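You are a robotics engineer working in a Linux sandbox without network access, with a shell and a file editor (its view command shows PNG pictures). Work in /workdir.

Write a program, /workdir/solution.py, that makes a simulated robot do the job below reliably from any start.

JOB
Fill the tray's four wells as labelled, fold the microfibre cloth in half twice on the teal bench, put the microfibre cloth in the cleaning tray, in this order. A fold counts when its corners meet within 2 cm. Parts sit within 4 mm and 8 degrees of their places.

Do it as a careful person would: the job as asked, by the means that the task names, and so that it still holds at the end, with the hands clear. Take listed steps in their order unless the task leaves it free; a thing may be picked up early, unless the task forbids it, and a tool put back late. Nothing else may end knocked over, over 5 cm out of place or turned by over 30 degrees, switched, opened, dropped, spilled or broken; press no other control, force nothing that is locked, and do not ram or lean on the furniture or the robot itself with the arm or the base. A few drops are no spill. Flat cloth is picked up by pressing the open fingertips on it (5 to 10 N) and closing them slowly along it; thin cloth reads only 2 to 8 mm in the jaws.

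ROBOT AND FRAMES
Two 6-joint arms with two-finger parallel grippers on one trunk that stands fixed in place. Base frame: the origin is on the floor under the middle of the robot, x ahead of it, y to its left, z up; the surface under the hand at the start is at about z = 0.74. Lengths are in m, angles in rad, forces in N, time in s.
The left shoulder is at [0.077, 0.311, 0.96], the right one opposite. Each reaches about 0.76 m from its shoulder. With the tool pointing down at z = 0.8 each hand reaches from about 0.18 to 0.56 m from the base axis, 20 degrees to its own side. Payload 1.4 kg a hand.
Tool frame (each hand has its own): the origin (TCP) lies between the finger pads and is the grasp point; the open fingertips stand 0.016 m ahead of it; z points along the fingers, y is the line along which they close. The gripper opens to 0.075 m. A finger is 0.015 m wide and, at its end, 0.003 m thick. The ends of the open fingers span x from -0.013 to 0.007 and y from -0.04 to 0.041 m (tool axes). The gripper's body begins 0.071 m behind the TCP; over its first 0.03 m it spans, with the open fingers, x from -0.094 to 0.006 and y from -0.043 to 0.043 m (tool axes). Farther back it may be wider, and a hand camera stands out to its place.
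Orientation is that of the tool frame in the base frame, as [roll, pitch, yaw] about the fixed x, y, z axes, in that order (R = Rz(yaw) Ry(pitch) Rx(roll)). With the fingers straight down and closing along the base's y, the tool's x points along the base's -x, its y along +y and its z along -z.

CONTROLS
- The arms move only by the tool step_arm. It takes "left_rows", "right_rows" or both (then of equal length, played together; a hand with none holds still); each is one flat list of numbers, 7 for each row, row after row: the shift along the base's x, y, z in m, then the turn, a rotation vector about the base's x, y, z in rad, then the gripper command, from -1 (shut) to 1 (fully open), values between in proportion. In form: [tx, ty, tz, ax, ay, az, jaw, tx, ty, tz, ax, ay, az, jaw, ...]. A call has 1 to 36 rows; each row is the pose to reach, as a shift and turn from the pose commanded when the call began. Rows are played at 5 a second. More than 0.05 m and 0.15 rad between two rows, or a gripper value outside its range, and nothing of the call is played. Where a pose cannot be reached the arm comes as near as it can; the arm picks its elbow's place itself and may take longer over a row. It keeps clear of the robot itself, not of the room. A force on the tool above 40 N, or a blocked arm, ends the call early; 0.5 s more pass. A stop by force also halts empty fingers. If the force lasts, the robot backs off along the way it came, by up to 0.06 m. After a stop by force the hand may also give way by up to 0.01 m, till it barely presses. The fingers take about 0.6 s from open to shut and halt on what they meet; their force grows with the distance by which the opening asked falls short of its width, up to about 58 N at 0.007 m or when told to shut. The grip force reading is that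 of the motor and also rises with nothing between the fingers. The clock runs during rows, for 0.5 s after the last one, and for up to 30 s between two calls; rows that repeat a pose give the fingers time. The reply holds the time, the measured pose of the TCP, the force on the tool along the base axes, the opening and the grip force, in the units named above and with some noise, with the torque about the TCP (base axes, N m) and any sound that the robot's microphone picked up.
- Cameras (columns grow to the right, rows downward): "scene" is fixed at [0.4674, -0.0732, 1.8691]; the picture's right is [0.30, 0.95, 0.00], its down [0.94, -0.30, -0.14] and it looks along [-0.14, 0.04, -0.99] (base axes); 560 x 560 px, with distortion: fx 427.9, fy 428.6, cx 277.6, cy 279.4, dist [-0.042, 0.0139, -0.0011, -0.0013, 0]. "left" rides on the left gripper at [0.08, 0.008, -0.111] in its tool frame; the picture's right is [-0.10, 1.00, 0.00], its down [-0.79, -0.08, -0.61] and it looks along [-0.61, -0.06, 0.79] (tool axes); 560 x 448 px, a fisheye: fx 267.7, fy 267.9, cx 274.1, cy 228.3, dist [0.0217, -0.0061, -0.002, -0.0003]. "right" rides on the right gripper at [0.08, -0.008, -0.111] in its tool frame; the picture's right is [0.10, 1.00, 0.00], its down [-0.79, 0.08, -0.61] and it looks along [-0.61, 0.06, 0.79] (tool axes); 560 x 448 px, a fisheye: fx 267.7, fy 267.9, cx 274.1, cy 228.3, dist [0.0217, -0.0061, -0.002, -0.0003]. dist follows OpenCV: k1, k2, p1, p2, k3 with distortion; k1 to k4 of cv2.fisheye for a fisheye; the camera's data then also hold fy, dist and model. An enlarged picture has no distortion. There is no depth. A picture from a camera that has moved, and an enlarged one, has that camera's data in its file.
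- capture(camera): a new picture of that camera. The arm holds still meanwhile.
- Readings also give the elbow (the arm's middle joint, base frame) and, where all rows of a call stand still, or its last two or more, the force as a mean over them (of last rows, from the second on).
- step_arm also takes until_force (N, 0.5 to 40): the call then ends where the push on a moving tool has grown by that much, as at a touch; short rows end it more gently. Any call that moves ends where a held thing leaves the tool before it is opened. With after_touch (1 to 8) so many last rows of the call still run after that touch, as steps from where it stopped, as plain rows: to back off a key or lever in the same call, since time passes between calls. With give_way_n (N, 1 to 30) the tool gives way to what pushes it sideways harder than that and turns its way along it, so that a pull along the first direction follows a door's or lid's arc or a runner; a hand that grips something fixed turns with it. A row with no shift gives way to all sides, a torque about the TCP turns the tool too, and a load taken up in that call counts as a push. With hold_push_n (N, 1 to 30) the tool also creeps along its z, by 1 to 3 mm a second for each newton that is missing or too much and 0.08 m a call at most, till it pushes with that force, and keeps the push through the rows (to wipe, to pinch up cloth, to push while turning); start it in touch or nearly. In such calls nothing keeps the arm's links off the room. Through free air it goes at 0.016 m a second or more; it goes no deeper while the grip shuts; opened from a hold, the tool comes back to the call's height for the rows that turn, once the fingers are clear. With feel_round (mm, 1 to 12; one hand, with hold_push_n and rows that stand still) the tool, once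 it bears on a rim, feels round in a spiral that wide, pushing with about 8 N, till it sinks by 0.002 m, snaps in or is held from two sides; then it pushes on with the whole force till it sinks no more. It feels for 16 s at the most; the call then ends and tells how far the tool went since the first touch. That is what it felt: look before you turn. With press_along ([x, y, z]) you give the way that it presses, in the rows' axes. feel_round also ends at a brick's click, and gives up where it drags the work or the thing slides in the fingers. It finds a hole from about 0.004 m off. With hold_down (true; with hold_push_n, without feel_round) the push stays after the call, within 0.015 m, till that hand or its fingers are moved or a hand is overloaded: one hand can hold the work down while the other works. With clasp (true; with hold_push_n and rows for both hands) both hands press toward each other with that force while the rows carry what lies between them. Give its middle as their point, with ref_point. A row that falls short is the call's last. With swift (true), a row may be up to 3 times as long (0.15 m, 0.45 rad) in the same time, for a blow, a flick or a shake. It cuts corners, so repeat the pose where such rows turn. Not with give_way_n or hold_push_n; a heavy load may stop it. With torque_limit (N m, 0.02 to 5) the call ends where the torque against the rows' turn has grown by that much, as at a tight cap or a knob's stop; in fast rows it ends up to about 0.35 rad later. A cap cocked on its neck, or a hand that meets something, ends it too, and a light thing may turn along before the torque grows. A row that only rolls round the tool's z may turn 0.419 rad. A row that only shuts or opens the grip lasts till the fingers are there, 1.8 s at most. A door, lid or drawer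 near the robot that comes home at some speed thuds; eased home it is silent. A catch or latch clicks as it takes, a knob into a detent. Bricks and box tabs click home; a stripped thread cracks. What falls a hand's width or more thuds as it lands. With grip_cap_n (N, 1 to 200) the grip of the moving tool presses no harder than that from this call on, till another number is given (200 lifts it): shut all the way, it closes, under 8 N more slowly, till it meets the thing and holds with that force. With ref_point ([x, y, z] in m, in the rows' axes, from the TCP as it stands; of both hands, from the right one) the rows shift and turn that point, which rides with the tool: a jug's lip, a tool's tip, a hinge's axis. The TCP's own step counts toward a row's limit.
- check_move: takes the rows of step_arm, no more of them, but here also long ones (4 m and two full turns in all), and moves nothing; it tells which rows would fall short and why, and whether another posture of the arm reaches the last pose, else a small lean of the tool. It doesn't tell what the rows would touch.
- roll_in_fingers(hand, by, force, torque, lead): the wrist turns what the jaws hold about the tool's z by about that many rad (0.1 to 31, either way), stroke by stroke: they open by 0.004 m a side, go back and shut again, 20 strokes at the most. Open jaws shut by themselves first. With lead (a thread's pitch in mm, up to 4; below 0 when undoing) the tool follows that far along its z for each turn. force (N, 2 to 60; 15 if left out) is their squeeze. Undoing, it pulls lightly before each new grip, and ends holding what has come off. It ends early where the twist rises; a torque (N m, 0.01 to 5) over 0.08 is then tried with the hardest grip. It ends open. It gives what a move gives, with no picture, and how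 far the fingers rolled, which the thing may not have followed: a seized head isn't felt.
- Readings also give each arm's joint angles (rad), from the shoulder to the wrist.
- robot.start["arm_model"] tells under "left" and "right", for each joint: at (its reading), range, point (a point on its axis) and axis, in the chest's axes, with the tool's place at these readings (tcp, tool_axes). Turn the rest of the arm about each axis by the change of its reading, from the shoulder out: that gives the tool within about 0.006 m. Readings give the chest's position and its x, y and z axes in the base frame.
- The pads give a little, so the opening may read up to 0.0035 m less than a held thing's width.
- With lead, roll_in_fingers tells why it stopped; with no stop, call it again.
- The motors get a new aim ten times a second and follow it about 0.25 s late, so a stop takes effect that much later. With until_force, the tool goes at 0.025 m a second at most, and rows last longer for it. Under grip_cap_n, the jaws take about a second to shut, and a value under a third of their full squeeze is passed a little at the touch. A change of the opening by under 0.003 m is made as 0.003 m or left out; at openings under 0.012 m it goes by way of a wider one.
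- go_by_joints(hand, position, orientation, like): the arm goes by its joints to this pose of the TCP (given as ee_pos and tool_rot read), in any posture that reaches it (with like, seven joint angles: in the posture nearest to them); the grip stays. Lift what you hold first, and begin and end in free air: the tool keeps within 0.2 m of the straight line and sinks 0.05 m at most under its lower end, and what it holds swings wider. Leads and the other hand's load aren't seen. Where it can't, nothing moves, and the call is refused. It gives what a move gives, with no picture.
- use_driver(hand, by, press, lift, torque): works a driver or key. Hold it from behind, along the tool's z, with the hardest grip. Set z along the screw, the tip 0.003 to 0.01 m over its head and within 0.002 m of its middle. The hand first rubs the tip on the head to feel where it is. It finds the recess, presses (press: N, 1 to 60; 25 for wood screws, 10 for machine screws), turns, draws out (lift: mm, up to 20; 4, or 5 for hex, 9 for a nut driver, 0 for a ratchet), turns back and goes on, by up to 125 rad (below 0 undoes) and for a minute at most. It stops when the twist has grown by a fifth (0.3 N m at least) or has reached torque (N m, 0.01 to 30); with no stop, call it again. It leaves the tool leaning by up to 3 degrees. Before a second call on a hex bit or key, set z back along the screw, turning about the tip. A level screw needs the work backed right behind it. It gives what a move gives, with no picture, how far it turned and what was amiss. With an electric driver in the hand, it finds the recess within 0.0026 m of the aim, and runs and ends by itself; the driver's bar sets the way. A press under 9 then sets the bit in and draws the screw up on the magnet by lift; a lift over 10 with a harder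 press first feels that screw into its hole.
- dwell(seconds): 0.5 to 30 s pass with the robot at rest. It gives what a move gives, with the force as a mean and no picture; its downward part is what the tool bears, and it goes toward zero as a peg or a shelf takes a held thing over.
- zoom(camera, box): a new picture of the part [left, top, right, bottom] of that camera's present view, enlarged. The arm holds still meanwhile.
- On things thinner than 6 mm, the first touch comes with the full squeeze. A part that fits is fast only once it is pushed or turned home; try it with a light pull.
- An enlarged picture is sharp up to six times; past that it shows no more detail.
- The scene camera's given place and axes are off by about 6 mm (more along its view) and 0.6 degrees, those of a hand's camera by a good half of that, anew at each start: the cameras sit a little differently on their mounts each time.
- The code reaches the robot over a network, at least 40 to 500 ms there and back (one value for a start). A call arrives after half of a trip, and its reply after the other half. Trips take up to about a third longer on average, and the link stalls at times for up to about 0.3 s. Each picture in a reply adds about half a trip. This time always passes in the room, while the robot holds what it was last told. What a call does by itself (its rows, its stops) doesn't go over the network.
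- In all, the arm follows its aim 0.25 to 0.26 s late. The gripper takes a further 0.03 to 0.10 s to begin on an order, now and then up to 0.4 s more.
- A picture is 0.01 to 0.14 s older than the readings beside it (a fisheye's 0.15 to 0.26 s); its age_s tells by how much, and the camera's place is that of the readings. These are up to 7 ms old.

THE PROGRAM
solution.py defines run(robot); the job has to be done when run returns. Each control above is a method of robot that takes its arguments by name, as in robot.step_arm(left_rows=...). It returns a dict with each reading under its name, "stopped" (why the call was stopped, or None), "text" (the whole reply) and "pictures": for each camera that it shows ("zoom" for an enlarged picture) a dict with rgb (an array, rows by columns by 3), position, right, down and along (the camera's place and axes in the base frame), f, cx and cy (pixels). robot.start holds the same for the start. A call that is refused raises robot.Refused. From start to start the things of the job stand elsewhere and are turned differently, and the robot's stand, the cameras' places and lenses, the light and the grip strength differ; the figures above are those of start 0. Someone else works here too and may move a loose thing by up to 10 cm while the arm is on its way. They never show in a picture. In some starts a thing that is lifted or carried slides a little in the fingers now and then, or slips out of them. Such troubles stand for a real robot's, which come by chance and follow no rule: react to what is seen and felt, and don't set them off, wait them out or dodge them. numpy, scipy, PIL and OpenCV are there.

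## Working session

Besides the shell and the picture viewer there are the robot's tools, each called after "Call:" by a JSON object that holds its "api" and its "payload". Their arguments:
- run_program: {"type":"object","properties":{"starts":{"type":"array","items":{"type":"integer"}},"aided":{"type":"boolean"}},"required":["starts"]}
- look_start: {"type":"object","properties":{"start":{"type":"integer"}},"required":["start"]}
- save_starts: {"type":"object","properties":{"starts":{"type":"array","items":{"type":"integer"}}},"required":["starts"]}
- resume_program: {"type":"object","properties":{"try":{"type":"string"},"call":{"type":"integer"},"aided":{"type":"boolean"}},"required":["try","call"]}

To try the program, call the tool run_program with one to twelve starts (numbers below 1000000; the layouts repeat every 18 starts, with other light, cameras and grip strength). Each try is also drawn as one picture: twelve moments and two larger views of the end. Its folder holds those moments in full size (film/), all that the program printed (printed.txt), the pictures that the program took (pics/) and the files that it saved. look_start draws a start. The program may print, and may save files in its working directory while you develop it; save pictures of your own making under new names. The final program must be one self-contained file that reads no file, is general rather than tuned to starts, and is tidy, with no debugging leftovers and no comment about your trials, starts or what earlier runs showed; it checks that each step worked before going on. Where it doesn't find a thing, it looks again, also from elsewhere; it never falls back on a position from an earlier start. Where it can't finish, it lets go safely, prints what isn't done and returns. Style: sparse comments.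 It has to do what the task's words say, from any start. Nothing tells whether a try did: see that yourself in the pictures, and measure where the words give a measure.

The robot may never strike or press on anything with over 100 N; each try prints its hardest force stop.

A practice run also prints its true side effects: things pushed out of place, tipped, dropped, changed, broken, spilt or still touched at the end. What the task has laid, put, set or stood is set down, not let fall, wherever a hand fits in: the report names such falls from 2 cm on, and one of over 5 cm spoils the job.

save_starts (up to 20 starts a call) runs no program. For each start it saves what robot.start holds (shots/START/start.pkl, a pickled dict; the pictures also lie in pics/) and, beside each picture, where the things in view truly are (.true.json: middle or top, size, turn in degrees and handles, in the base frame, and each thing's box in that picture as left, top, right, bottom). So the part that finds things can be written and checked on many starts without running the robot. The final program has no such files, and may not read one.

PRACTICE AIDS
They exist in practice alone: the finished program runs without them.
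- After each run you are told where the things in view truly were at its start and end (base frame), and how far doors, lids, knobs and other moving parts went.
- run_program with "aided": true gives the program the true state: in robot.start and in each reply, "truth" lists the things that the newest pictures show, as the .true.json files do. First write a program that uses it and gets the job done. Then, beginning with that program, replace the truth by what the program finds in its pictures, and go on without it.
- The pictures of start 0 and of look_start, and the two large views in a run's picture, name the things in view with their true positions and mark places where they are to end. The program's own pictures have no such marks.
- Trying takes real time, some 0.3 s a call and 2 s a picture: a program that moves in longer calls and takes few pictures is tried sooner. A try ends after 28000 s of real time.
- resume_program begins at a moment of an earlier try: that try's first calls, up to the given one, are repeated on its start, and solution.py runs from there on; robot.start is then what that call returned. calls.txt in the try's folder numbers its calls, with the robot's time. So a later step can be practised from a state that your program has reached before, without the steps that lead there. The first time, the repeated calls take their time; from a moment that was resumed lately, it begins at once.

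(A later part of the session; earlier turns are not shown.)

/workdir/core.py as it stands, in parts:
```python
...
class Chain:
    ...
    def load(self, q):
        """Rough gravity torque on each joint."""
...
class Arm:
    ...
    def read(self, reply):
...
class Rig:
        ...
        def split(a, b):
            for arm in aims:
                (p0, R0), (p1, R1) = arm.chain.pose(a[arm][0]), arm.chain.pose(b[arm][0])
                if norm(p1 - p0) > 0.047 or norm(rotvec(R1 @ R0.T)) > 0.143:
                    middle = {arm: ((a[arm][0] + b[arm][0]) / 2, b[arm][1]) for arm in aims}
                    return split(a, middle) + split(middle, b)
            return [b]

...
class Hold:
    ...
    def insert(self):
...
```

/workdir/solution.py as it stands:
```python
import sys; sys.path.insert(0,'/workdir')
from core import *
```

```bash
cd /workdir && grep -n "def " src_bak163/70_fold.py | tail -32; sed -n '/^def start_ruck/,/^def raise_arch/p' src_bak163/70_fold.py; sed -n '/^def second_fold/,/^# ---/p' src_bak163/70_fold.py
```

```text
89:    def __init__(self, rig, arms, ahead):
95:    def poses(self, station):
99:    def reaches(self, station):
102:    def carry(self, stations, step=0.02):
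119:    def swerve(self, middle, ahead):
130:    def check(self, stop):
136:    def let_go(self, jaw):
146:def upright(arm, spot, yaw=None):
153:def slide(rig, sheet, paths, jaw=0.0, force=5):
166:def draw_near(room, sheet, goal):
178:def spread(rig, strip):
191:def first_pinches(rig, sheet):
197:def within_reach(room, sheet):
203:def first_fold(room, sheet):
216:def lay_first(room, grip):
226:def flat(ahead):
231:def blade(p, R, jaw):
236:def open_edge(rig, strip):
257:def face_edge(rig, middle, ahead):
269:def edge_in_space(rig, edge, tag=None):
297:    def __init__(self, rig, ahead, span):
302:    def poses(self, station):
310:    def let_go(self, jaw):
321:def start_ruck(room, strip):
335:def pinch_fold(room, strip):
344:def raise_arch(room, strip):
370:def clamp_edge(room, strip, middle, ahead):
399:def let_down(rig):
420:def second_fold(room, strip, within):
434:def lay_second(room, grip):
448:def tow_path(room, start, ahead):
462:def tow_into_tray(room, packet):
def start_ruck(room, strip):
    """Push up a small ruck in the open edge, so that it will arch there."""
    rig, arm = room.rig, room.rig.left
    middle, way = strip.corners[2:].mean(0), unit(strip.corners[2] - strip.corners[3])
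    spot = at(middle + VARIANT['shift'] * way - 0.018 * strip.along, BENCH + 2 * LAYER)
    R = tool(bearing(way) - np.pi / 2, 0.1)
    aim = land(rig, {arm: (spot, R)}, 0.048, 8, strip)[arm]
    rig.send({arm: [(aim, max(VARIANT['ruck'], 0.048 - 0.003 * k)) for k in range(1, 8)]}, free=False)
    say('seeded',np.round((fingertips(arm)-spot)@rot(bearing(way)*UP)*1e3,1),'open %.1f'%(arm.opening*1e3),cloth_truth(rig,bearing(way),True))
    rig.move(arm, arm.pose()[0] + 0.04 * UP, R, step=0.008)
    rig.park(arm)
    save(rig.overhead(strip.frame),'seed')


def pinch_fold(room, strip):
    """Pinch the middle of the folded edge."""
    rig, arm = room.rig, room.rig.right
    spot = at(strip.centre - (strip.depth / 2 - 0.02) * strip.along, BENCH + 2 * LAYER)
    gather(rig, land(rig, {arm: (spot, tool(bearing(strip.along), 0.6))}, WIDE, 9), 0.012)
    say('pinched',round(arm.opening*1e3,1),cloth_truth(rig,bearing(strip.along),True))
    checkpoint((room,strip),rig,'o')


def raise_arch(room, strip):
def second_fold(room, strip, within):
    """Lift the strip by the middles of both long edges and lay its halves down together."""
    rig = room.rig
    start_ruck(room, strip)
    pinch_fold(room, strip)
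    middle, ahead = raise_arch(room, strip)
    if abs(clamp_edge(room, strip, middle, ahead)) > within:
        raise Trouble('the clamp is not on the middle of the open edge')
    grip = SecondGrip(rig, ahead, strip.depth - 0.039)
    rig.play({arm: line(arm.state(), pose, 0.01, rows=6) for arm, pose in grip.poses(grip.station).items()})
    checkpoint((room,strip,grip),rig,'g2')
    lay_second(room, grip)


def lay_second(room, grip):
    end = np.array([0.34, 0.06, BENCH])
    while room.margin(end) < 0.052:
        end[0] += 0.002
    grip.carry([np.r_[at(grip.station, BENCH + 0.15), grip.station[3:]]], 0.015)
    lay = [np.r_[end + run * X + height * UP, 0, lean, swing] for run, height, lean, swing in
           ((0.245, 0.15, 0.1, 0), (0.245, 0.112, 0.1, 0), (0.16, 0.092, 0.2, 0.1), (0.095, 0.055, 0.45, 0.7),
            (0.04, 0.018, 0.75, 1.35), (0, 0.012, 0.8, 1.45))]
    grip.carry(lay[:2])
    cloth_truth(room.rig,0,True); p,R=room.rig.left.pose(); say('hang',np.round((corners(room.rig)-p-R@[0.008,0,0.001])*1e3).astype(int).T.tolist(),np.round((corners(room.rig)[:,2]-BENCH)*1e3))
    grip.carry(lay[2:], 0.012)
    grip.let_go(0.036)


def tow_path(room, start, ahead):
    """The right hand's way into the basin, turning as the packet trails behind it."""
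    stations = [start, start + 0.022 * UP - 0.012 * heading(ahead)]
    stations += [room.tray.place(Tray.BASIN + [0, y, z]) for y, z in
                 ((0.135, 0.038), (0.06, 0.036), (-0.03, 0.022), (-0.072, 0.005))]
    tail, path = at(start, 0) + 0.11 * heading(ahead), []
    for p, _, _ in route([(station, DOWN, 0) for station in stations], step=0.008):
        way, out = unit(tail - at(p, 0)), unit(at(p - room.rig.right.shoulder, 0))
        tail = at(p, 0) + 0.11 * way
        R = rot(0.15 * np.cross(out, UP)) @ tool(min(bearing(way), bearing(out) + 1.9))
        path.append((p - toe(R), R, 0.0))
    return path


def tow_into_tray(room, packet):
    """Pinch the packet at its last fold, gathering only its closed side, and draw it over the rim into the basin."""
    rig, arm, ahead = room.rig, room.rig.right, bearing(packet.along)
    along, across = np.array([packet.along, packet.across]) @ (packet.points - packet.centre).T
    jaw,inset,side=VARIANT['tow']
    nose = np.percentile(along[(np.abs(across + 0.015) < 0.035) & (along < 0)], 70)
    pin, R = at(packet.centre + (nose + inset) * packet.along + side * packet.across, BENCH + 0.003), tool(ahead, 0.15)
    land(rig, {arm: (pin - jaw / 2 * R[:, 1], R)}, jaw, 9, packet)
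    work_fingers(rig, arm, pin, R, 0.0, 9)
    rel(rig,'took','t0'); say('pin',np.round((fingertips(arm)-pin)@rot(ahead*UP)*1e3))
    if not holding(arm, 3):
        raise Trouble('the fingers missed the cloth')
    path = tow_path(room, fingertips(arm), ahead)
    stop = rig.play({arm: path}); rel(rig,'in %s'%stop,'t2')
    p, R = arm.pose()
    pin = at(fingertips(arm), BENCH + Tray.FLOOR + 0.003)
    bear_on(rig, {arm: (pin - toe(R), R)}, 5)
    work_fingers(rig, arm, pin, R, jaw - 0.01, 5)
    rig.move(arm, arm.pose()[0] + 0.08 * UP, step=0.01)
```

```bash
cd /workdir && for d in runs/16[0-4]_start*; do echo "## $d"; grep -E "^(pinched|arch|level|END|TRAY|took|AGAIN|hang|strip .*folds 2)" $d/dev.txt | cut -c1-190; done | tail -150
```

```text
## runs/160_start384
END [384.  62.] [154. 146.   4.  23.] True max 23 pairs 15 16 along [  3   2   8 -12] across [  3   6 -10   1] up [2 3 5 1] mid [458 140]
## runs/161_start393
pinched 3.5 2.7
arch sep 273 crest 17.6 14 clear 7 mid -13.1 max 278 pairs  4  8 along [-139  139  135 -135] across [ 1 -5  3  1] up [1 1 2 3] mid [499 128]
## runs/161_start394
pinched 3.0 3.0
arch sep 289 crest 17.6 11 clear 4 mid -9.7 max 291 pairs 11  1 along [-148  142  143 -138] across [ 2 -4 -5  7] up [1 1 2 2] mid [507 153]
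## runs/161_start395
pinched 3.6 2.8
arch sep 284 crest 6.5 11 clear 5 mid -6.3 max 287 pairs  5  1 along [-145  141  143 -140] across [ 0  0  0 -1] up [1 1 2 3] mid [513 154]
## runs/161_start396
pinched 3.6 2.9
arch sep 290 crest 18.4 12 clear 5 mid -10.4 max 291 pairs  3  3 along [-146  145  145 -144] across [ 1 -3  1  2] up [1 1 3 2] mid [500 120]
## runs/162_start355
pinched 3.5 3.3
pinched 8.4 max 284 pairs  6  2 along [-8  8  9 -9] across [ 143 -141 -140  137] up [1 1 3 3] mid [490 120]
arch 0.036 sep 258 apex -2 41 clear 17
level 61 true [-115. -121.  139.  137.] seen [-119.6  139.9] off 7.1 hands -8.0 open 2.4
hang [[-38, 15, 28, -35], [33, 29, 29, 23], [-136, -109, -107, -138]] [19. 46. 48. 17.]
END [371.  77.] [146. 145.  19.  22.] True max 16 pairs 14  3 along [ 2  1  4 -8] across [11 -5 -6  0] up [2 4 5 1] mid [417 163]
## runs/162_start356
pinched 2.0 2.9
AGAIN the fingers slipped on the cloth
pinched 3.5 2.6
pinched 4.3 max 305 pairs  4  2 along [0 0 0 0] across [ 153 -151 -152  149] up [1 1 3 3] mid [484  84]
arch 0.036 sep 286 apex 4 26 clear 9
arch 0.041 sep 283 apex 6 29 clear 22
level 64 true [-126. -130.  132.  133.] seen [-129.1  134.8] off -0.1 hands -2.9 open 2.6
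hang [[-1, 32, 63, -5], [26, 27, 24, 16], [-148, -128, -110, -152]] [ 9. 29. 47.  5.]
END [372.  76.] [153. 145.   7.  23.] True max 12 pairs 12  7 along [ 1  3 -4  0] across [ 5 -1  2 -7] up [2 4 6 1] mid [440 156]
## runs/162_start357
pinched 3.0 3.0
pinched 3.4 max 305 pairs  3  5 along [-3  4  0 -2] across [ 153 -152 -150  150] up [1 1 3 3] mid [486  87]
arch 0.041 sep 284 apex -15 30 clear 10
arch 0.046 sep 273 apex -13 41 clear 13
level 55 true [-128. -131.  119.  122.] seen [-129.5  122.6] off -6.5 hands 5.9 open 2.7
hang [[-5, 36, 35, -18], [7, 34, 32, 1], [-156, -110, -92, -156]] [ 1. 47. 65.  1.]
END [352.  65.] [138. 158.  13.  24.] False max 43 pairs 10 10 along [ 14  -6 -16   8] across [-12  15  17 -20] up [3 1 1 1] mid [412 151]
## runs/162_start397
pinched 4.1 4.1
pinched 4.5 max 304 pairs  4  2 along [1 0 0 0] across [ 153 -150 -151  149] up [1 1 3 3] mid [487 113]
arch 0.041 sep 284 apex 2 30 clear 18
level 63 true [-133. -137.  132.  131.] seen [-136.4  131.9] off -5.3 hands -1.3 open 2.5
hang [[-2, 27, 38, -26], [17, 25, 22, 8], [-152, -118, -114, -151]] [10. 44. 48. 11.]
END [372.  71.] [162. 137.   7.  23.] True max 16 pairs 16  1 along [ 7  1  0 -9] across [-1  2  3 -5] up [1 4 5 1] mid [437 152]
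## runs/162_start398
pinched 3.1 2.6
pinched 4.2 max 306 pairs  4  8 along [-7  4  9 -7] across [ 153 -154 -148  149] up [1 1 2 3] mid [489  91]
arch 0.036 sep 283 apex -9 30 clear 11
arch 0.041 sep 274 apex -9 36 clear 16
level 57 true [-129. -132.  131.  137.] seen [-129.9  131.4] off -2.2 hands -0.7 open 2.6
hang [[1, 36, 35, -20], [24, 23, 30, 16], [-140, -126, -107, -143]] [27. 41. 60. 24.]
END [366.  54.] [164. 136.  11.  24.] True max 35 pairs  8 15 along [ -8  18   6 -16] across [ 1 -6  2  3] up [2 1 1 1] mid [421 136]
## runs/162_start399
pinched 3.2 3.2
pinched 4.6 max 304 pairs  4  2 along [-1  0  0  0] across [ 153 -151 -151  149] up [1 1 3 3] mid [487  83]
arch 0.041 sep 282 apex 4 32 clear 26
level 63 true [-128. -131.  134.  133.] seen [-130.6  135.4] off -0.6 hands -2.5 open 2.4
hang [[-15, 34, 60, -22], [21, 19, 18, 12], [-143, -125, -113, -142]] [16. 34. 46. 17.]
END [382.  72.] [161. 140.   7.  24.] True max 19 pairs 14  6 along [-6 10  5 -9] across [ 8 -3  0 -5] up [3 2 5 1] mid [444 154]
## runs/163_start357
## runs/164_start400
## runs/164_start401
## runs/164_start402
## runs/164_start406
```

```bash
cd /workdir && for d in runs/15[6-9]_start*; do echo "## $d $(grep -o "VARIANT.*tow.*" $d/solution.py | head -2 | cut -c1-150)"; grep -E "^(END|TRAY|took|in |extent)" $d/dev.txt | cut -c1-170; done | tail -90
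```

```text
## runs/157_start367 VARIANT.update(clamp=n%2,tow=[(0.06,0.022),(0.04,0.014),(0.06,0.01)][n%3]); say('VAR',VARIANT)
END [457.  53.] [207. 142. -33.  31.] False max 231 pairs  3  3 along [-115  112  115 -113] across [-15  15  15 -15] up [1 1 3 3] mid [495 113]
took open 2.1 hd 59 max 234 pairs 16  3 along [-80  86  88 -94] across [ 81 -75 -77  71] up [1 1 3 3] mid [493 111]
## runs/157_start368 VARIANT.update(clamp=n%2,tow=[(0.06,0.022),(0.04,0.014),(0.06,0.01)][n%3]); say('VAR',VARIANT)
END [396.  82.] [146. 149.  10.  24.] False max 25 pairs 12  7 along [10 -1 -7 -2] across [-8  6 11 -9] up [2 3 3 1] mid [458 159]
took open 8.4 hd 56 max 26 pairs 10  8 along [10 -2 -7 -1] across [ -8   6  12 -10] up [2 3 4 1] mid [451 158]
in None open 4.5 hd 130 max 27 pairs 11 11 along [ 10   0 -10  -1] across [-9  4 10 -6] up [6 7 8 5] mid [ 260 -137]
TRAY open 30.0 hd 131 max 30 pairs 11 14 along [ 11   1 -12   0] across [-9  4 11 -6] up [6 8 8 5] mid [ 260 -138]
extent [-64. -88.] [96. 89.]
## runs/157_start369 VARIANT.update(clamp=n%2,tow=[(0.06,0.022),(0.04,0.014),(0.06,0.01)][n%3]); say('VAR',VARIANT)
END [406.  65.] [154. 150.  10.  25.] True max 30 pairs 26  2 along [  6   6   8 -20] across [-4  6  5 -7] up [1 1 3 1] mid [467 142]
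took open 4.4 hd 50 max 29 pairs 25  5 along [  7   8   3 -18] across [-3  6  6 -9] up [1 2 3 1] mid [460 140]
in None open 3.8 hd 130 max 20 pairs 17 13 along [  7   8  -4 -10] across [-5  4  8 -6] up [5 5 9 5] mid [ 347 -208]
TRAY open 30.2 hd 130 max 21 pairs 18 11 along [  7   8  -3 -11] across [-5  4  7 -6] up [5 5 8 5] mid [ 347 -207]
extent [ -73. -100.] [82. 66.]
## runs/157_start370 VARIANT.update(clamp=n%2,tow=[(0.06,0.022),(0.04,0.014),(0.06,0.01)][n%3]); say('VAR',VARIANT)
## runs/157_start371 VARIANT.update(clamp=n%2,tow=[(0.06,0.022),(0.04,0.014),(0.06,0.01)][n%3]); say('VAR',VARIANT)
END [400.  77.] [162. 137.  10.  24.] True max 18 pairs 13  7 along [ 9  0 -6 -3] across [-3  3  7 -7] up [3 4 5 1] mid [460 156]
took open 3.6 hd 56 max 24 pairs 14 15 along [ 11   3 -11  -3] across [-4  2  8 -6] up [3 4 6 1] mid [450 158]
in None open 3.3 hd 132 max 32 pairs 17 23 along [ 13   6 -16  -4] across [-5  1  9 -4] up [6 8 9 5] mid [ 251 -143]
TRAY open 30.0 hd 131 max 29 pairs 17 23 along [ 12   8 -14  -5] across [-5  1  9 -4] up [6 8 9 5] mid [ 251 -142]
extent [-72. -92.] [84. 86.]
## runs/158_start378 VARIANT.update(tow=[(0.06,0.014,0.005),(0.074,0.016,0.015)][n%2]); say('VAR',VARIANT)
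END [379.  79.] [154. 139.   8.  24.] False max 13 pairs 11  2 along [ 5  0 -1 -5] across [-3  4  5 -7] up [3 3 5 1] mid [446 150]
took open 2.3 hd 50 max 17 pairs 11 13 along [ 8  3 -9 -3] across [-1  6  0 -5] up [3 4 6 1] mid [441 148]
## runs/158_start379 VARIANT.update(tow=[(0.06,0.014,0.005),(0.074,0.016,0.015)][n%2]); say('VAR',VARIANT)
END [374.  66.] [158. 145.   7.  25.] False max 39 pairs 21 22 along [ 10 -11  11 -10] across [-12  18  14 -20] up [1 1 1 1] mid [436 139]
took open 8.6 hd 51 max 39 pairs 20 17 along [ 11 -10   6  -8] across [-11  19  13 -20] up [1 1 1 1] mid [429 145]
in None open 5.8 hd 138 max 32 pairs 17 19 along [ 10 -11   7  -6] across [ -9  16   9 -16] up [5 5 5 5] mid [ 336 -209]
TRAY open 64.1 hd 142 max 33 pairs 17 20 along [10 -9  6 -6] across [ -8  18   4 -15] up [6 5 6 5] mid [ 337 -213]
extent [ -93. -102.] [67. 74.]
## runs/158_start380 VARIANT.update(tow=[(0.06,0.014,0.005),(0.074,0.016,0.015)][n%2]); say('VAR',VARIANT)
END [424.  14.] [306. 144. -20.  43.] True max 318 pairs  2  3 along [-159  159  158 -159] across [-4  4  1 -2] up [1 1 3 2] mid [447  81]
took open 3.9 hd 70 max 318 pairs  3  3 along [-111  111  109 -109] across [ 114 -115 -115  116] up [1 1 3 2] mid [444  78]
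in None open 3.6 hd 164 max 314 pairs  5  6 along [-102  105  100 -102] across [ 114 -118 -115  119] up [5 1 3 6] mid [ 272 -232]
TRAY open 50.0 hd 164 max 315 pairs  5  7 along [-102  105   99 -102] across [ 114 -118 -115  120] up [5 1 3 6] mid [ 272 -232]
extent [-85. -87.] [134. 234.]
## runs/158_start381 VARIANT.update(tow=[(0.06,0.014,0.005),(0.074,0.016,0.015)][n%2]); say('VAR',VARIANT)
END [431.  21.] [307. 149. -20.  44.] True max 309 pairs  5  5 along [-153  155  153 -155] across [-1  1  6 -6] up [1 1 2 2] mid [454  89]
took open 2.2 hd 73 max 311 pairs  6  5 along [-100  102  104 -106] across [ 117 -118 -114  114] up [1 1 2 3] mid [452  86]
## runs/158_start382 VARIANT.update(tow=[(0.06,0.014,0.005),(0.074,0.016,0.015)][n%2]); say('VAR',VARIANT)
END [368.  77.] [145. 144.   7.  23.] False max 18 pairs 13 15 along [  3   3   5 -10] across [ 2  6 -9  0] up [2 4 6 1] mid [432 151]
took open 5.1 hd 47 max 14 pairs 10 14 along [ 3  3  1 -7] across [ 3  5 -9  0] up [3 4 6 1] mid [428 150]
in None open 4.9 hd 115 max 12 pairs  3 12 along [ 2  2 -2 -1] across [ 3  4 -8  2] up [ 7  8 10  5] mid [ 274 -143]
TRAY open 49.6 hd 116 max 16 pairs  2 16 along [ 2  3 -6  0] across [  3   4 -10   3] up [ 6  8 10  5] mid [ 275 -145]
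extent [-73. -99.] [96. 75.]
## runs/158_start383 VARIANT.update(tow=[(0.06,0.014,0.005),(0.074,0.016,0.015)][n%2]); say('VAR',VARIANT)
END [373.  71.] [154. 143.   4.  23.] True max 19 pairs 19  2 along [  8   2   0 -11] across [-5  1  1  2] up [2 3 5 1] mid [447 140]
took open 7.7 hd 42 max 18 pairs 18  4 along [ 9  2 -2 -8] across [-5  1  2  2] up [3 4 5 1] mid [436 138]
in None open 7.0 hd 123 max 15 pairs 15  6 along [ 7  1 -4 -5] across [-6  0  2  4] up [ 7  7 10  5] mid [ 347 -188]
TRAY open 63.7 hd 125 max 17 pairs 17  7 along [ 8  2 -4 -6] across [-6  0  2  4] up [ 7  7 10  5] mid [ 348 -190]
extent [-72. -89.] [43. 82.]
## runs/158_start384 VARIANT.update(tow=[(0.06,0.014,0.005),(0.074,0.016,0.015)][n%2]); say('VAR',VARIANT)
END [390.  74.] [163. 140.   7.  23.] True max 28 pairs 23  9 along [  5   3   9 -18] across [-1  1 -5  5] up [1 2 3 1] mid [457 153]
took open 7.6 hd 55 max 24 pairs 22  9 along [  6   6   5 -16] across [ 0  1 -8  6] up [1 3 6 1] mid [446 151]
in None open 4.7 hd 129 max 13 pairs  9 11 along [ 5  4 -8 -1] across [ 2 -1  0 -2] up [ 9 10 10  5] mid [ 387 -222]
TRAY open 50.4 hd 130 max 13 pairs  9 11 along [ 6  4 -7 -2] across [ 3 -1  0 -2] up [ 7  8 10  5] mid [ 388 -223]
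extent [-79. -75.] [62. 95.]
## runs/158_start385 VARIANT.update(tow=[(0.06,0.014,0.005),(0.074,0.016,0.015)][n%2]); say('VAR',VARIANT)
END [367.  66.] [144. 153.  13.  25.] False max 53 pairs 34  2 along [ 24 -12 -11  -1] across [-26  13  15  -3] up [1 1 2 1] mid [435 145]
took open 4.6 hd 49 max 56 pairs 35  2 along [ 25 -12 -13  -1] across [-26  13  15  -2] up [1 1 1 1] mid [434 140]
in None open 4.2 hd 114 max 82 pairs 35 29 along [ 25  -5 -32  12] across [-31  13  24  -6] up [26  5  5  5] mid [ 366 -177]
TRAY open 64.2 hd 118 max 82 pairs 35 29 along [ 23  -4 -31  12] across [-33  13  26  -6] up [24  5  5  5] mid [ 366 -181]
extent [-81. -81.] [ 92. 101.]
## runs/158_start386 VARIANT.update(tow=[(0.06,0.014,0.005),(0.074,0.016,0.015)][n%2]); say('VAR',VARIANT)
END [377.  75.] [159. 142.   9.  23.] True max  9 pairs  9  5 along [ 5  2 -3 -3] across [-1  2  4 -5] up [3 5 5 1] mid [438 155]
took open 5.9 hd 50 max  9 pairs  8  6 along [ 4  2 -3 -3] across [ 0  1  4 -4] up [3 5 6 1] mid [437 149]
in None open 3.2 hd 120 max 16 pairs 12  3 along [ 2  0 -2  1] across [-1  1  3 -2] up [26 30 29 14] mid [ 256 -117]
TRAY open 50.5 hd 121 max 17 pairs 13  4 along [ 1  1 -3  1] across [-1  0  2 -1] up [22 26 24  9] mid [ 256 -118]
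extent [-86. -83.] [81. 96.]
## runs/158_start387 VARIANT.update(tow=[(0.06,0.014,0.005),(0.074,0.016,0.015)][n%2]); say('VAR',VARIANT)
END [362.  81.] [142. 149.  11.  23.] False max 35 pairs 21  8 along [ 16 -10  -2  -4] across [-13  11   9  -6] up [4 1 2 1] mid [422 165]
took open 5.8 hd 56 max 34 pairs 21  4 along [16 -8 -5 -3] across [-14  10   8  -5] up [3 1 2 1] mid [418 163]
in None open 4.8 hd 121 max 33 pairs 18 10 along [ 16  -4 -12   0] across [-12  10   6  -4] up [11  5 10  5] mid [ 354 -186]
TRAY open 63.6 hd 122 max 34 pairs 18 11 along [ 17  -4 -13   0] across [-12  10   6  -4] up [ 9  5 10  5] mid [ 355 -187]
extent [-77. -95.] [82. 91.]
## runs/158_start388 VARIANT.update(tow=[(0.06,0.014,0.005),(0.074,0.016,0.015)][n%2]); say('VAR',VARIANT)
END [370.  67.] [159. 154.  13.  25.] True max 27 pairs 27  1 along [  9   3   4 -16] across [-6  2  2  2] up [1 3 4 1] mid [426 160]
took open 3.2 hd 54 max 27 pairs 27  6 along [ 11   5  -1 -15] across [-4 -1  0  5] up [1 4 6 1] mid [424 154]
in None open 2.9 hd 115 max 25 pairs 25 11 along [ 10   7  -4 -12] across [-4 -1 -2  8] up [ 5  7 10  5] mid [ 256 -177]
TRAY open 50.4 hd 116 max 24 pairs 24 11 along [ 10   7  -4 -12] across [-4 -1 -2  7] up [ 5  7 10  5] mid [ 256 -179]
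extent [-100. -109.] [81. 91.]
## runs/158_start392 VARIANT.update(tow=[(0.06,0.014,0.005),(0.074,0.016,0.015)][n%2]); say('VAR',VARIANT)
END [378.  73.] [157. 158.  11.  25.] True max 18 pairs  7  4 along [10 -8 -4  2] across [ 3 -3 -1  1] up [3 4 5 1] mid [429 160]
took open 2.8 hd 56 max 17 pairs  8  4 along [10 -7 -5  2] across [ 1 -2  0  1] up [3 4 6 1] mid [428 158]
in None open 2.4 hd 123 max 18 pairs  5  6 along [ 9 -5 -9  4] across [-1 -2  4 -1] up [7 8 9 5] mid [ 360 -280]
TRAY open 49.3 hd 124 max 18 pairs  5  6 along [ 9 -5 -9  4] across [ 0 -2  2  0] up [ 7  9 10  5] mid [ 360 -282]
extent [-74. -90.] [101.  92.]
## runs/159_start384 
END [378.  73.] [157. 141.   8.  23.] True max 22 pairs 22  5 along [  7   3   4 -14] across [-3  3 -2  2] up [1 3 5 1] mid [444 155]
```

```bash
cd /workdir && ls runs/165_start401/pics | tail -22; ls runs/165_start400/pics | tail -18; cat mont.py
```

```text
503_zoom.json
503_zoom.png
514_scene.json
514_scene.png
515_zoom.json
515_zoom.png
516_scene.json
516_scene.png
517_zoom.json
517_zoom.png
518_scene.json
518_scene.png
519_zoom.json
519_zoom.png
520_zoom.json
520_zoom.png
521_zoom.json
521_zoom.png
522_zoom.json
522_zoom.png
523_zoom.json
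523_zoom.png
363_zoom.json
363_zoom.png
364_scene.json
364_scene.png
365_zoom.json
365_zoom.png
366_scene.json
366_scene.png
367_zoom.json
367_zoom.png
368_zoom.json
368_zoom.png
369_zoom.json
369_zoom.png
370_zoom.json
370_zoom.png
371_zoom.json
371_zoom.png
import sys
from PIL import Image, ImageDraw
def mont(files,out,cols=2,scale=1.0):
    import os; ims=[Image.open(f).convert("RGB") if os.path.exists(f) else Image.new("RGB",(560,560)) for f in files]
    ims=[i.resize((int(i.width*scale),int(i.height*scale)),Image.LANCZOS) for i in ims]
    w=max(i.width for i in ims);h=max(i.height for i in ims)
    M=Image.new('RGB',(w*cols,h*((len(ims)+cols-1)//cols)))
    d=ImageDraw.Draw(M)
    for k,i in enumerate(ims):
        M.paste(i,(w*(k%cols),h*(k//cols))); d.text((w*(k%cols)+3,h*(k//cols)+3),files[k].split('/')[-1],fill=(255,0,0))
    M.save(out)
if __name__=='__main__':
    mont(sys.argv[4:],sys.argv[1],int(sys.argv[2]),float(sys.argv[3]))
```

```bash
cd /workdir && python - <<'E'
import glob,re
for s in (400,401,402):
    L=open(f'runs/165_start{s}/calls.txt').read().split('\n')
    print(s,[l[:50] for l in L[-16:-8]])
E
ls runs/165_start402/pics | grep png | tail -30 | tr '\n' ' '; echo; ls runs/165_start401/pics | grep png | tail -24 | tr '\n' ' ';echo; ls runs/165_start400/pics | grep png | tail -24 | tr '\n' ' '
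```

```text
400 ['313 586.1 s step_arm', '314 589.7 s step_arm', '315 592.6 s step_arm', '316 594.7 s step_arm', '317 601.7 s step_arm', '318 601.8 s capture', '319 602.1 s zoom', '320 602.4 s capture']
401 ['459 877.3 s step_arm', '460 881.4 s step_arm', '461 884.5 s step_arm', '462 886.6 s step_arm', '463 894.2 s step_arm', '464 894.4 s capture', '465 894.7 s zoom', '466 895.2 s capture']
402 ['368 744.1 s step_arm', '369 748.2 s step_arm', '370 751.4 s step_arm', '371 753.6 s step_arm', '372 761.1 s step_arm', '373 761.4 s capture', '374 761.9 s zoom', '375 762.6 s capture']
356_zoom.png 357_scene.png 358_zoom.png 360_right.png 363_zoom.png 367_zoom.png 369_zoom.png 371_zoom.png 373_zoom.png 376_left.png 377_zoom.png 387_zoom.png 397_scene.png 398_zoom.png 399_scene.png 400_zoom.png 401_scene.png 402_zoom.png 404_right.png 410_zoom.png 421_scene.png 422_zoom.png 423_scene.png 424_zoom.png 425_scene.png 426_zoom.png 427_zoom.png 428_zoom.png 429_zoom.png 430_zoom.png 
461_zoom.png 463_zoom.png 465_zoom.png 468_left.png 469_zoom.png 480_zoom.png 490_scene.png 491_zoom.png 492_scene.png 493_zoom.png 494_scene.png 495_zoom.png 497_right.png 503_zoom.png 514_scene.png 515_zoom.png 516_scene.png 517_zoom.png 518_scene.png 519_zoom.png 520_zoom.png 521_zoom.png 522_zoom.png 523_zoom.png 
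309_zoom.png 311_zoom.png 314_zoom.png 316_left.png 317_zoom.png 328_zoom.png 338_scene.png 339_zoom.png 340_scene.png 341_zoom.png 342_scene.png 343_zoom.png 345_right.png 351_zoom.png 362_scene.png 363_zoom.png 364_scene.png 365_zoom.png 366_scene.png 367_zoom.png 368_zoom.png 369_zoom.png 370_zoom.png 371_zoom.png 
```

```bash
cd /workdir && python mont.py tmp/m.png 3 0.8 runs/165_start400/pics/343_zoom.png runs/165_start401/pics/495_zoom.png runs/165_start402/pics/402_zoom.png runs/165_start400/pics/365_zoom.png runs/165_start401/pics/517_zoom.png runs/165_start402/pics/424_zoom.png runs/165_start400/pics/316_left.png runs/165_start401/pics/468_left.png runs/165_start402/pics/376_left.png
```

```text
(no output)
```

View /workdir/tmp/m.png

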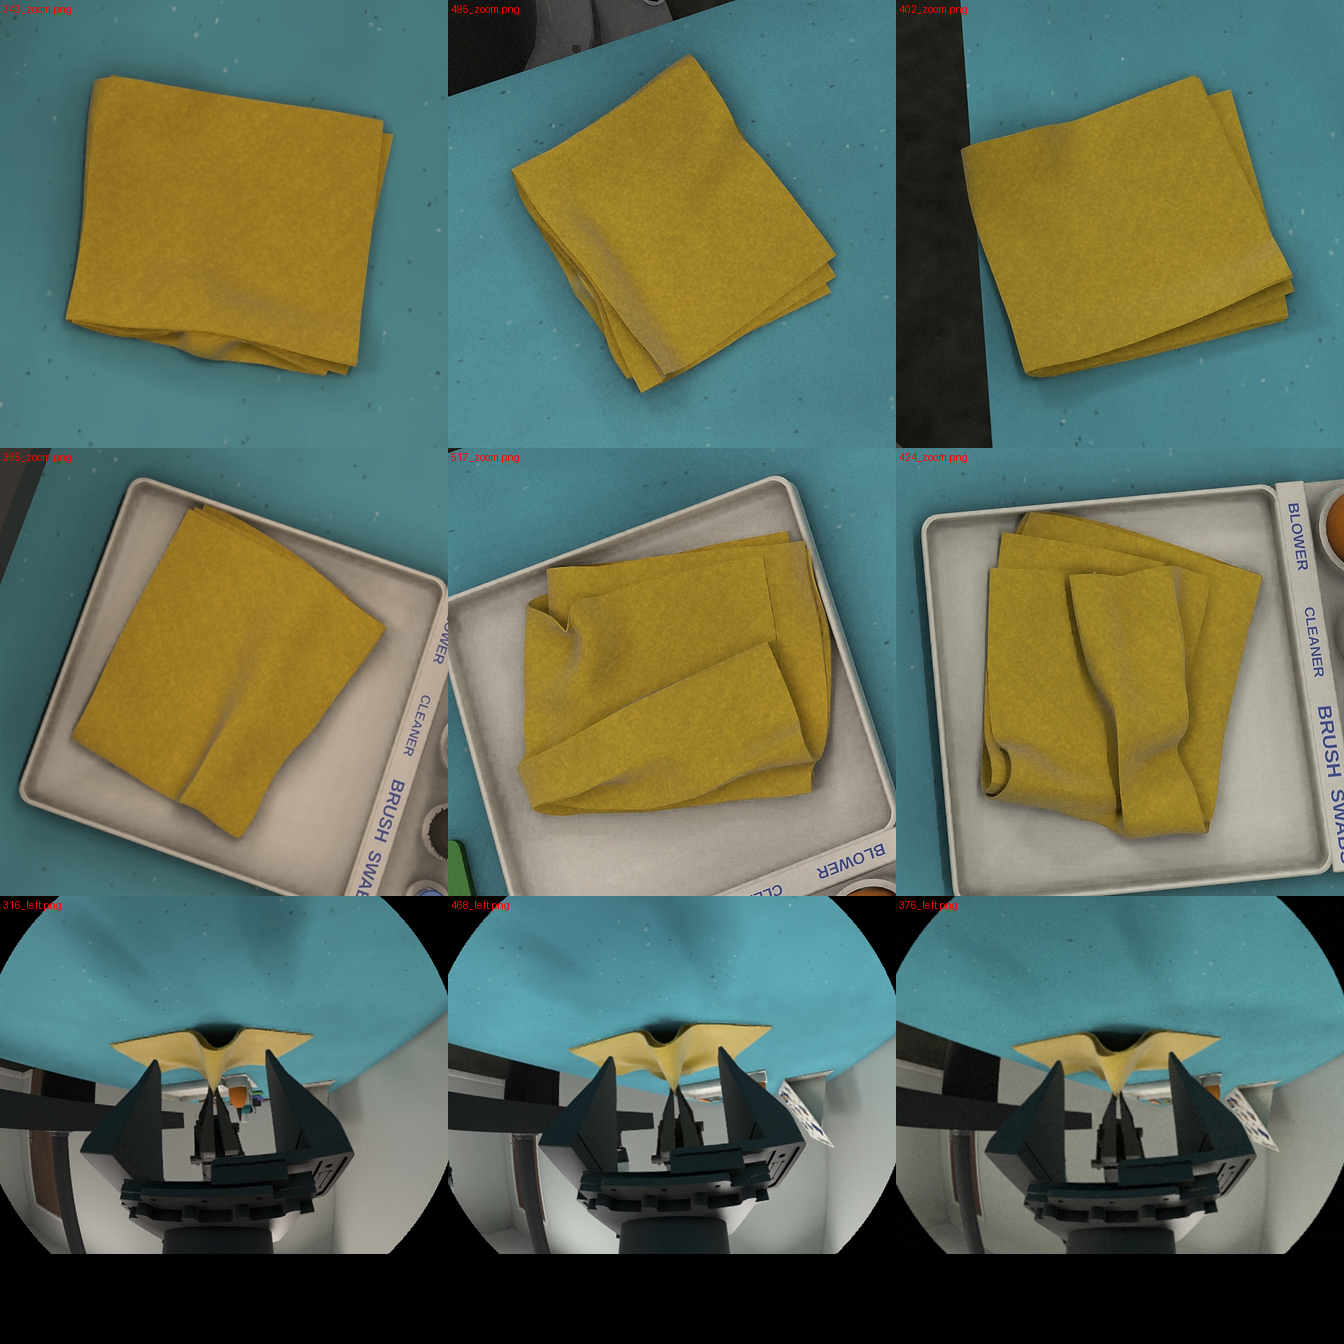

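```bash
cd /workdir && grep -H "CHECKPOINT g2" runs/15[78]_start3{69,83,84,88}/dev.txt runs/162*/dev.txt; cat src/50_room.py | head -70; python - <<'E'
import sys; sys.path.insert(0,'/workdir')
import pickle, core
for p in ('158_start384','162_start397','165_start400'):
    try:
        o=pickle.load(open(f'runs/{p}/cp_%s.pkl'%('f1' if '165' in p else 'g2'),'rb'))
        print(p,[sorted(vars(x)) for x in o], sorted(vars(o[0].rig)), sorted(vars(o[0].rig.left)))
    except Exception as e: print(p,repr(e))
E
```

```text
runs/157_start369/dev.txt:CHECKPOINT g2 call 111 t 248.0
runs/158_start383/dev.txt:CHECKPOINT g2 call 112 t 216.2
runs/158_start384/dev.txt:CHECKPOINT g2 call 110 t 215.6
runs/158_start388/dev.txt:CHECKPOINT g2 call 93 t 184.3
runs/162_start355/dev.txt:CHECKPOINT g2 call 110 t 217.2
runs/162_start356/dev.txt:CHECKPOINT g2 call 158 t 344.8
runs/162_start357/dev.txt:CHECKPOINT g2 call 119 t 248.1
runs/162_start397/dev.txt:CHECKPOINT g2 call 128 t 296.7
runs/162_start398/dev.txt:CHECKPOINT g2 call 112 t 238.7
runs/162_start399/dev.txt:CHECKPOINT g2 call 130 t 252.8
# ---------------------------------------------------------------- the room

def hand_points(jaw):
    """Points on the hand's surface, in tool axes."""
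    z = np.linspace(0.017, -0.06, 9)
    front = np.interp(z, [-0.06, -0.035, 0.017], [-0.094, -0.05, -0.004])
    thick = np.interp(z, [-0.06, -0.01, 0.017], [0.025, 0.0065, 0.0035])
    fingers = [np.c_[0.008 + (front - 0.008) * share, side * (jaw / 2 + face * thick), z]
               for side in (-1, 1) for face in (0, 1) for share in np.linspace(0, 1, 5)]
    body = [[x, y, -0.068] for x in np.linspace(-0.095, 0.007, 7) for y in np.linspace(-0.045, 0.045, 6)]
    wrist = [[-0.044, 0, z] + r * circle(10) for z, r in ((-0.1, 0.03), (-0.13, 0.03), (-0.16, 0.03), (-0.2, 0.045))]
    camera = [[0.087 + x, y, -0.121 + z] for x in (-0.013, 0.013) for y in (-0.02, 0, 0.02) for z in (-0.013, 0.013)]
    return np.vstack([*fingers, body, *wrist, camera, np.linspace([-0.016, 0, -0.13], [0.075, 0, -0.12], 6)])


def platform_distance(points):
    return np.maximum(points[..., 0] - 0.165, np.maximum(np.abs(points[..., 1]) - 0.44, points[..., 2] - 0.885))


class Room:
    """What is known of the bench and of what is on it."""

    def __init__(self, rig):
        self.rig, self.things, self.tray = rig, the_things(), None
        view = rig.scene
        labels = ndimage.label(ndimage.binary_opening(teal(view.rgb), iterations=2))[0]
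        sizes = np.bincount(labels.ravel())
        pixels = np.argwhere((labels > 0) & (sizes[labels] > 0.2 * sizes[1:].max()))[::3, ::-1]
        self.sides = ConvexHull(view.ground(pixels)[:, :2]).equations

    def margin(self, points):
        """How far points lie inside the bench's edges."""
        return -(points[..., :2] @ self.sides[:, :2].T + self.sides[:, 2]).max(-1)

    def floor(self, points, slack=0.0):
        """The height of what would bear a thing, or nan where none of them can be."""
        z = np.where(self.tray.distance(points * [1, 1, 0] + BENCH * UP) < 0, BENCH + Tray.FLOOR, BENCH)
        return np.where((self.margin(points) > 0.005 - slack) & (points[:, 1] > self.tray.p[1] - 0.21 - slack), z, np.nan)

    def placed(self):
        return [thing for thing in self.things if thing.foot is not None]

    def clearance(self, points, but=None):
        gaps = [thing.distance(points).min() for thing in [*self.placed(), self.tray] if thing is not but]
        return min(*gaps, platform_distance(points).min())

    def hand_clearance(self, poses, but=None):
        points = np.vstack([p + hand_points(jaw) @ R.T for p, R, jaw in poses])
        return self.clearance(points, but) if points[:, 2].min() > BENCH - 0.002 else -1.0

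    def set_tray(self, tray):
        self.tray = tray
        for thing in self.things:
            if thing.stowed:
                thing.foot = tray.place(Tray.WELLS[thing.well]) - Tray.DEPTH * UP

    def find_tray(self):
        for elsewhere in (False, True, False):
            self.rig.park(*self.rig.arms, elsewhere=elsewhere)
            for tray in [self.tray] * (self.tray is not None) + tray_guesses(self.rig.overhead())[:6]:
                if self.margin(tray.p) > 0 and tray.fit(self.rig.overhead(tray.bounds(0.01)), self.placed(), 0.012):
                    return self.set_tray(tray)
        raise Trouble('the tray is not to be seen')

    def find(self, things):
        """Look for things from above: where they were, then all over the bench."""
        for thing in things:
            if thing.foot is not None and self.tray.distance(thing.foot) < 0.01 and self.in_well(thing):
                thing.stowed, thing.axis = True, UP
                self.set_tray(self.tray)
158_start384 [['rig', 'sides', 'things', 'tray'], ['across', 'along', 'area', 'centre', 'corners', 'depth', 'frame', 'points', 'rig', 'view', 'width'], ['arms', 'rig', 'span', 'station', 'turns']] ['arms', 'calibrated', 'left', 'map', 'right', 'robot', 'scene'] ['aim', 'chain', 'droop', 'errors', 'fixes', 'force', 'friction', 'grip', 'jaw', 'middle', 'middle_gradient', 'mount', 'name', 'opening', 'plain', 'q', 'shift', 'shoulder', 'side']
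162_start397 [['rig', 'sides', 'things', 'tray'], ['across', 'along', 'area', 'centre', 'corners', 'depth', 'frame', 'points', 'rig', 'view', 'width'], ['arms', 'rig', 'span', 'station', 'turns']] ['arms', 'calibrated', 'left', 'map', 'right', 'robot', 'scene'] ['aim', 'chain', 'droop', 'errors', 'fixes', 'force', 'friction', 'grip', 'jaw', 'middle', 'middle_gradient', 'mount', 'name', 'opening', 'plain', 'q', 'shift', 'shoulder', 'side']
165_start400 [['rig', 'sides', 'things', 'tray'], ['across', 'along', 'area', 'centre', 'corners', 'depth', 'frame', 'points', 'rig', 'width']] ['arms', 'calibrated', 'left', 'map', 'right', 'robot', 'scene'] ['aim', 'chain', 'droop', 'errors', 'fixes', 'force', 'friction', 'grip', 'jaw', 'middle', 'middle_gradient', 'mount', 'name', 'opening', 'plain', 'q', 'shift', 'shoulder', 'side']
```

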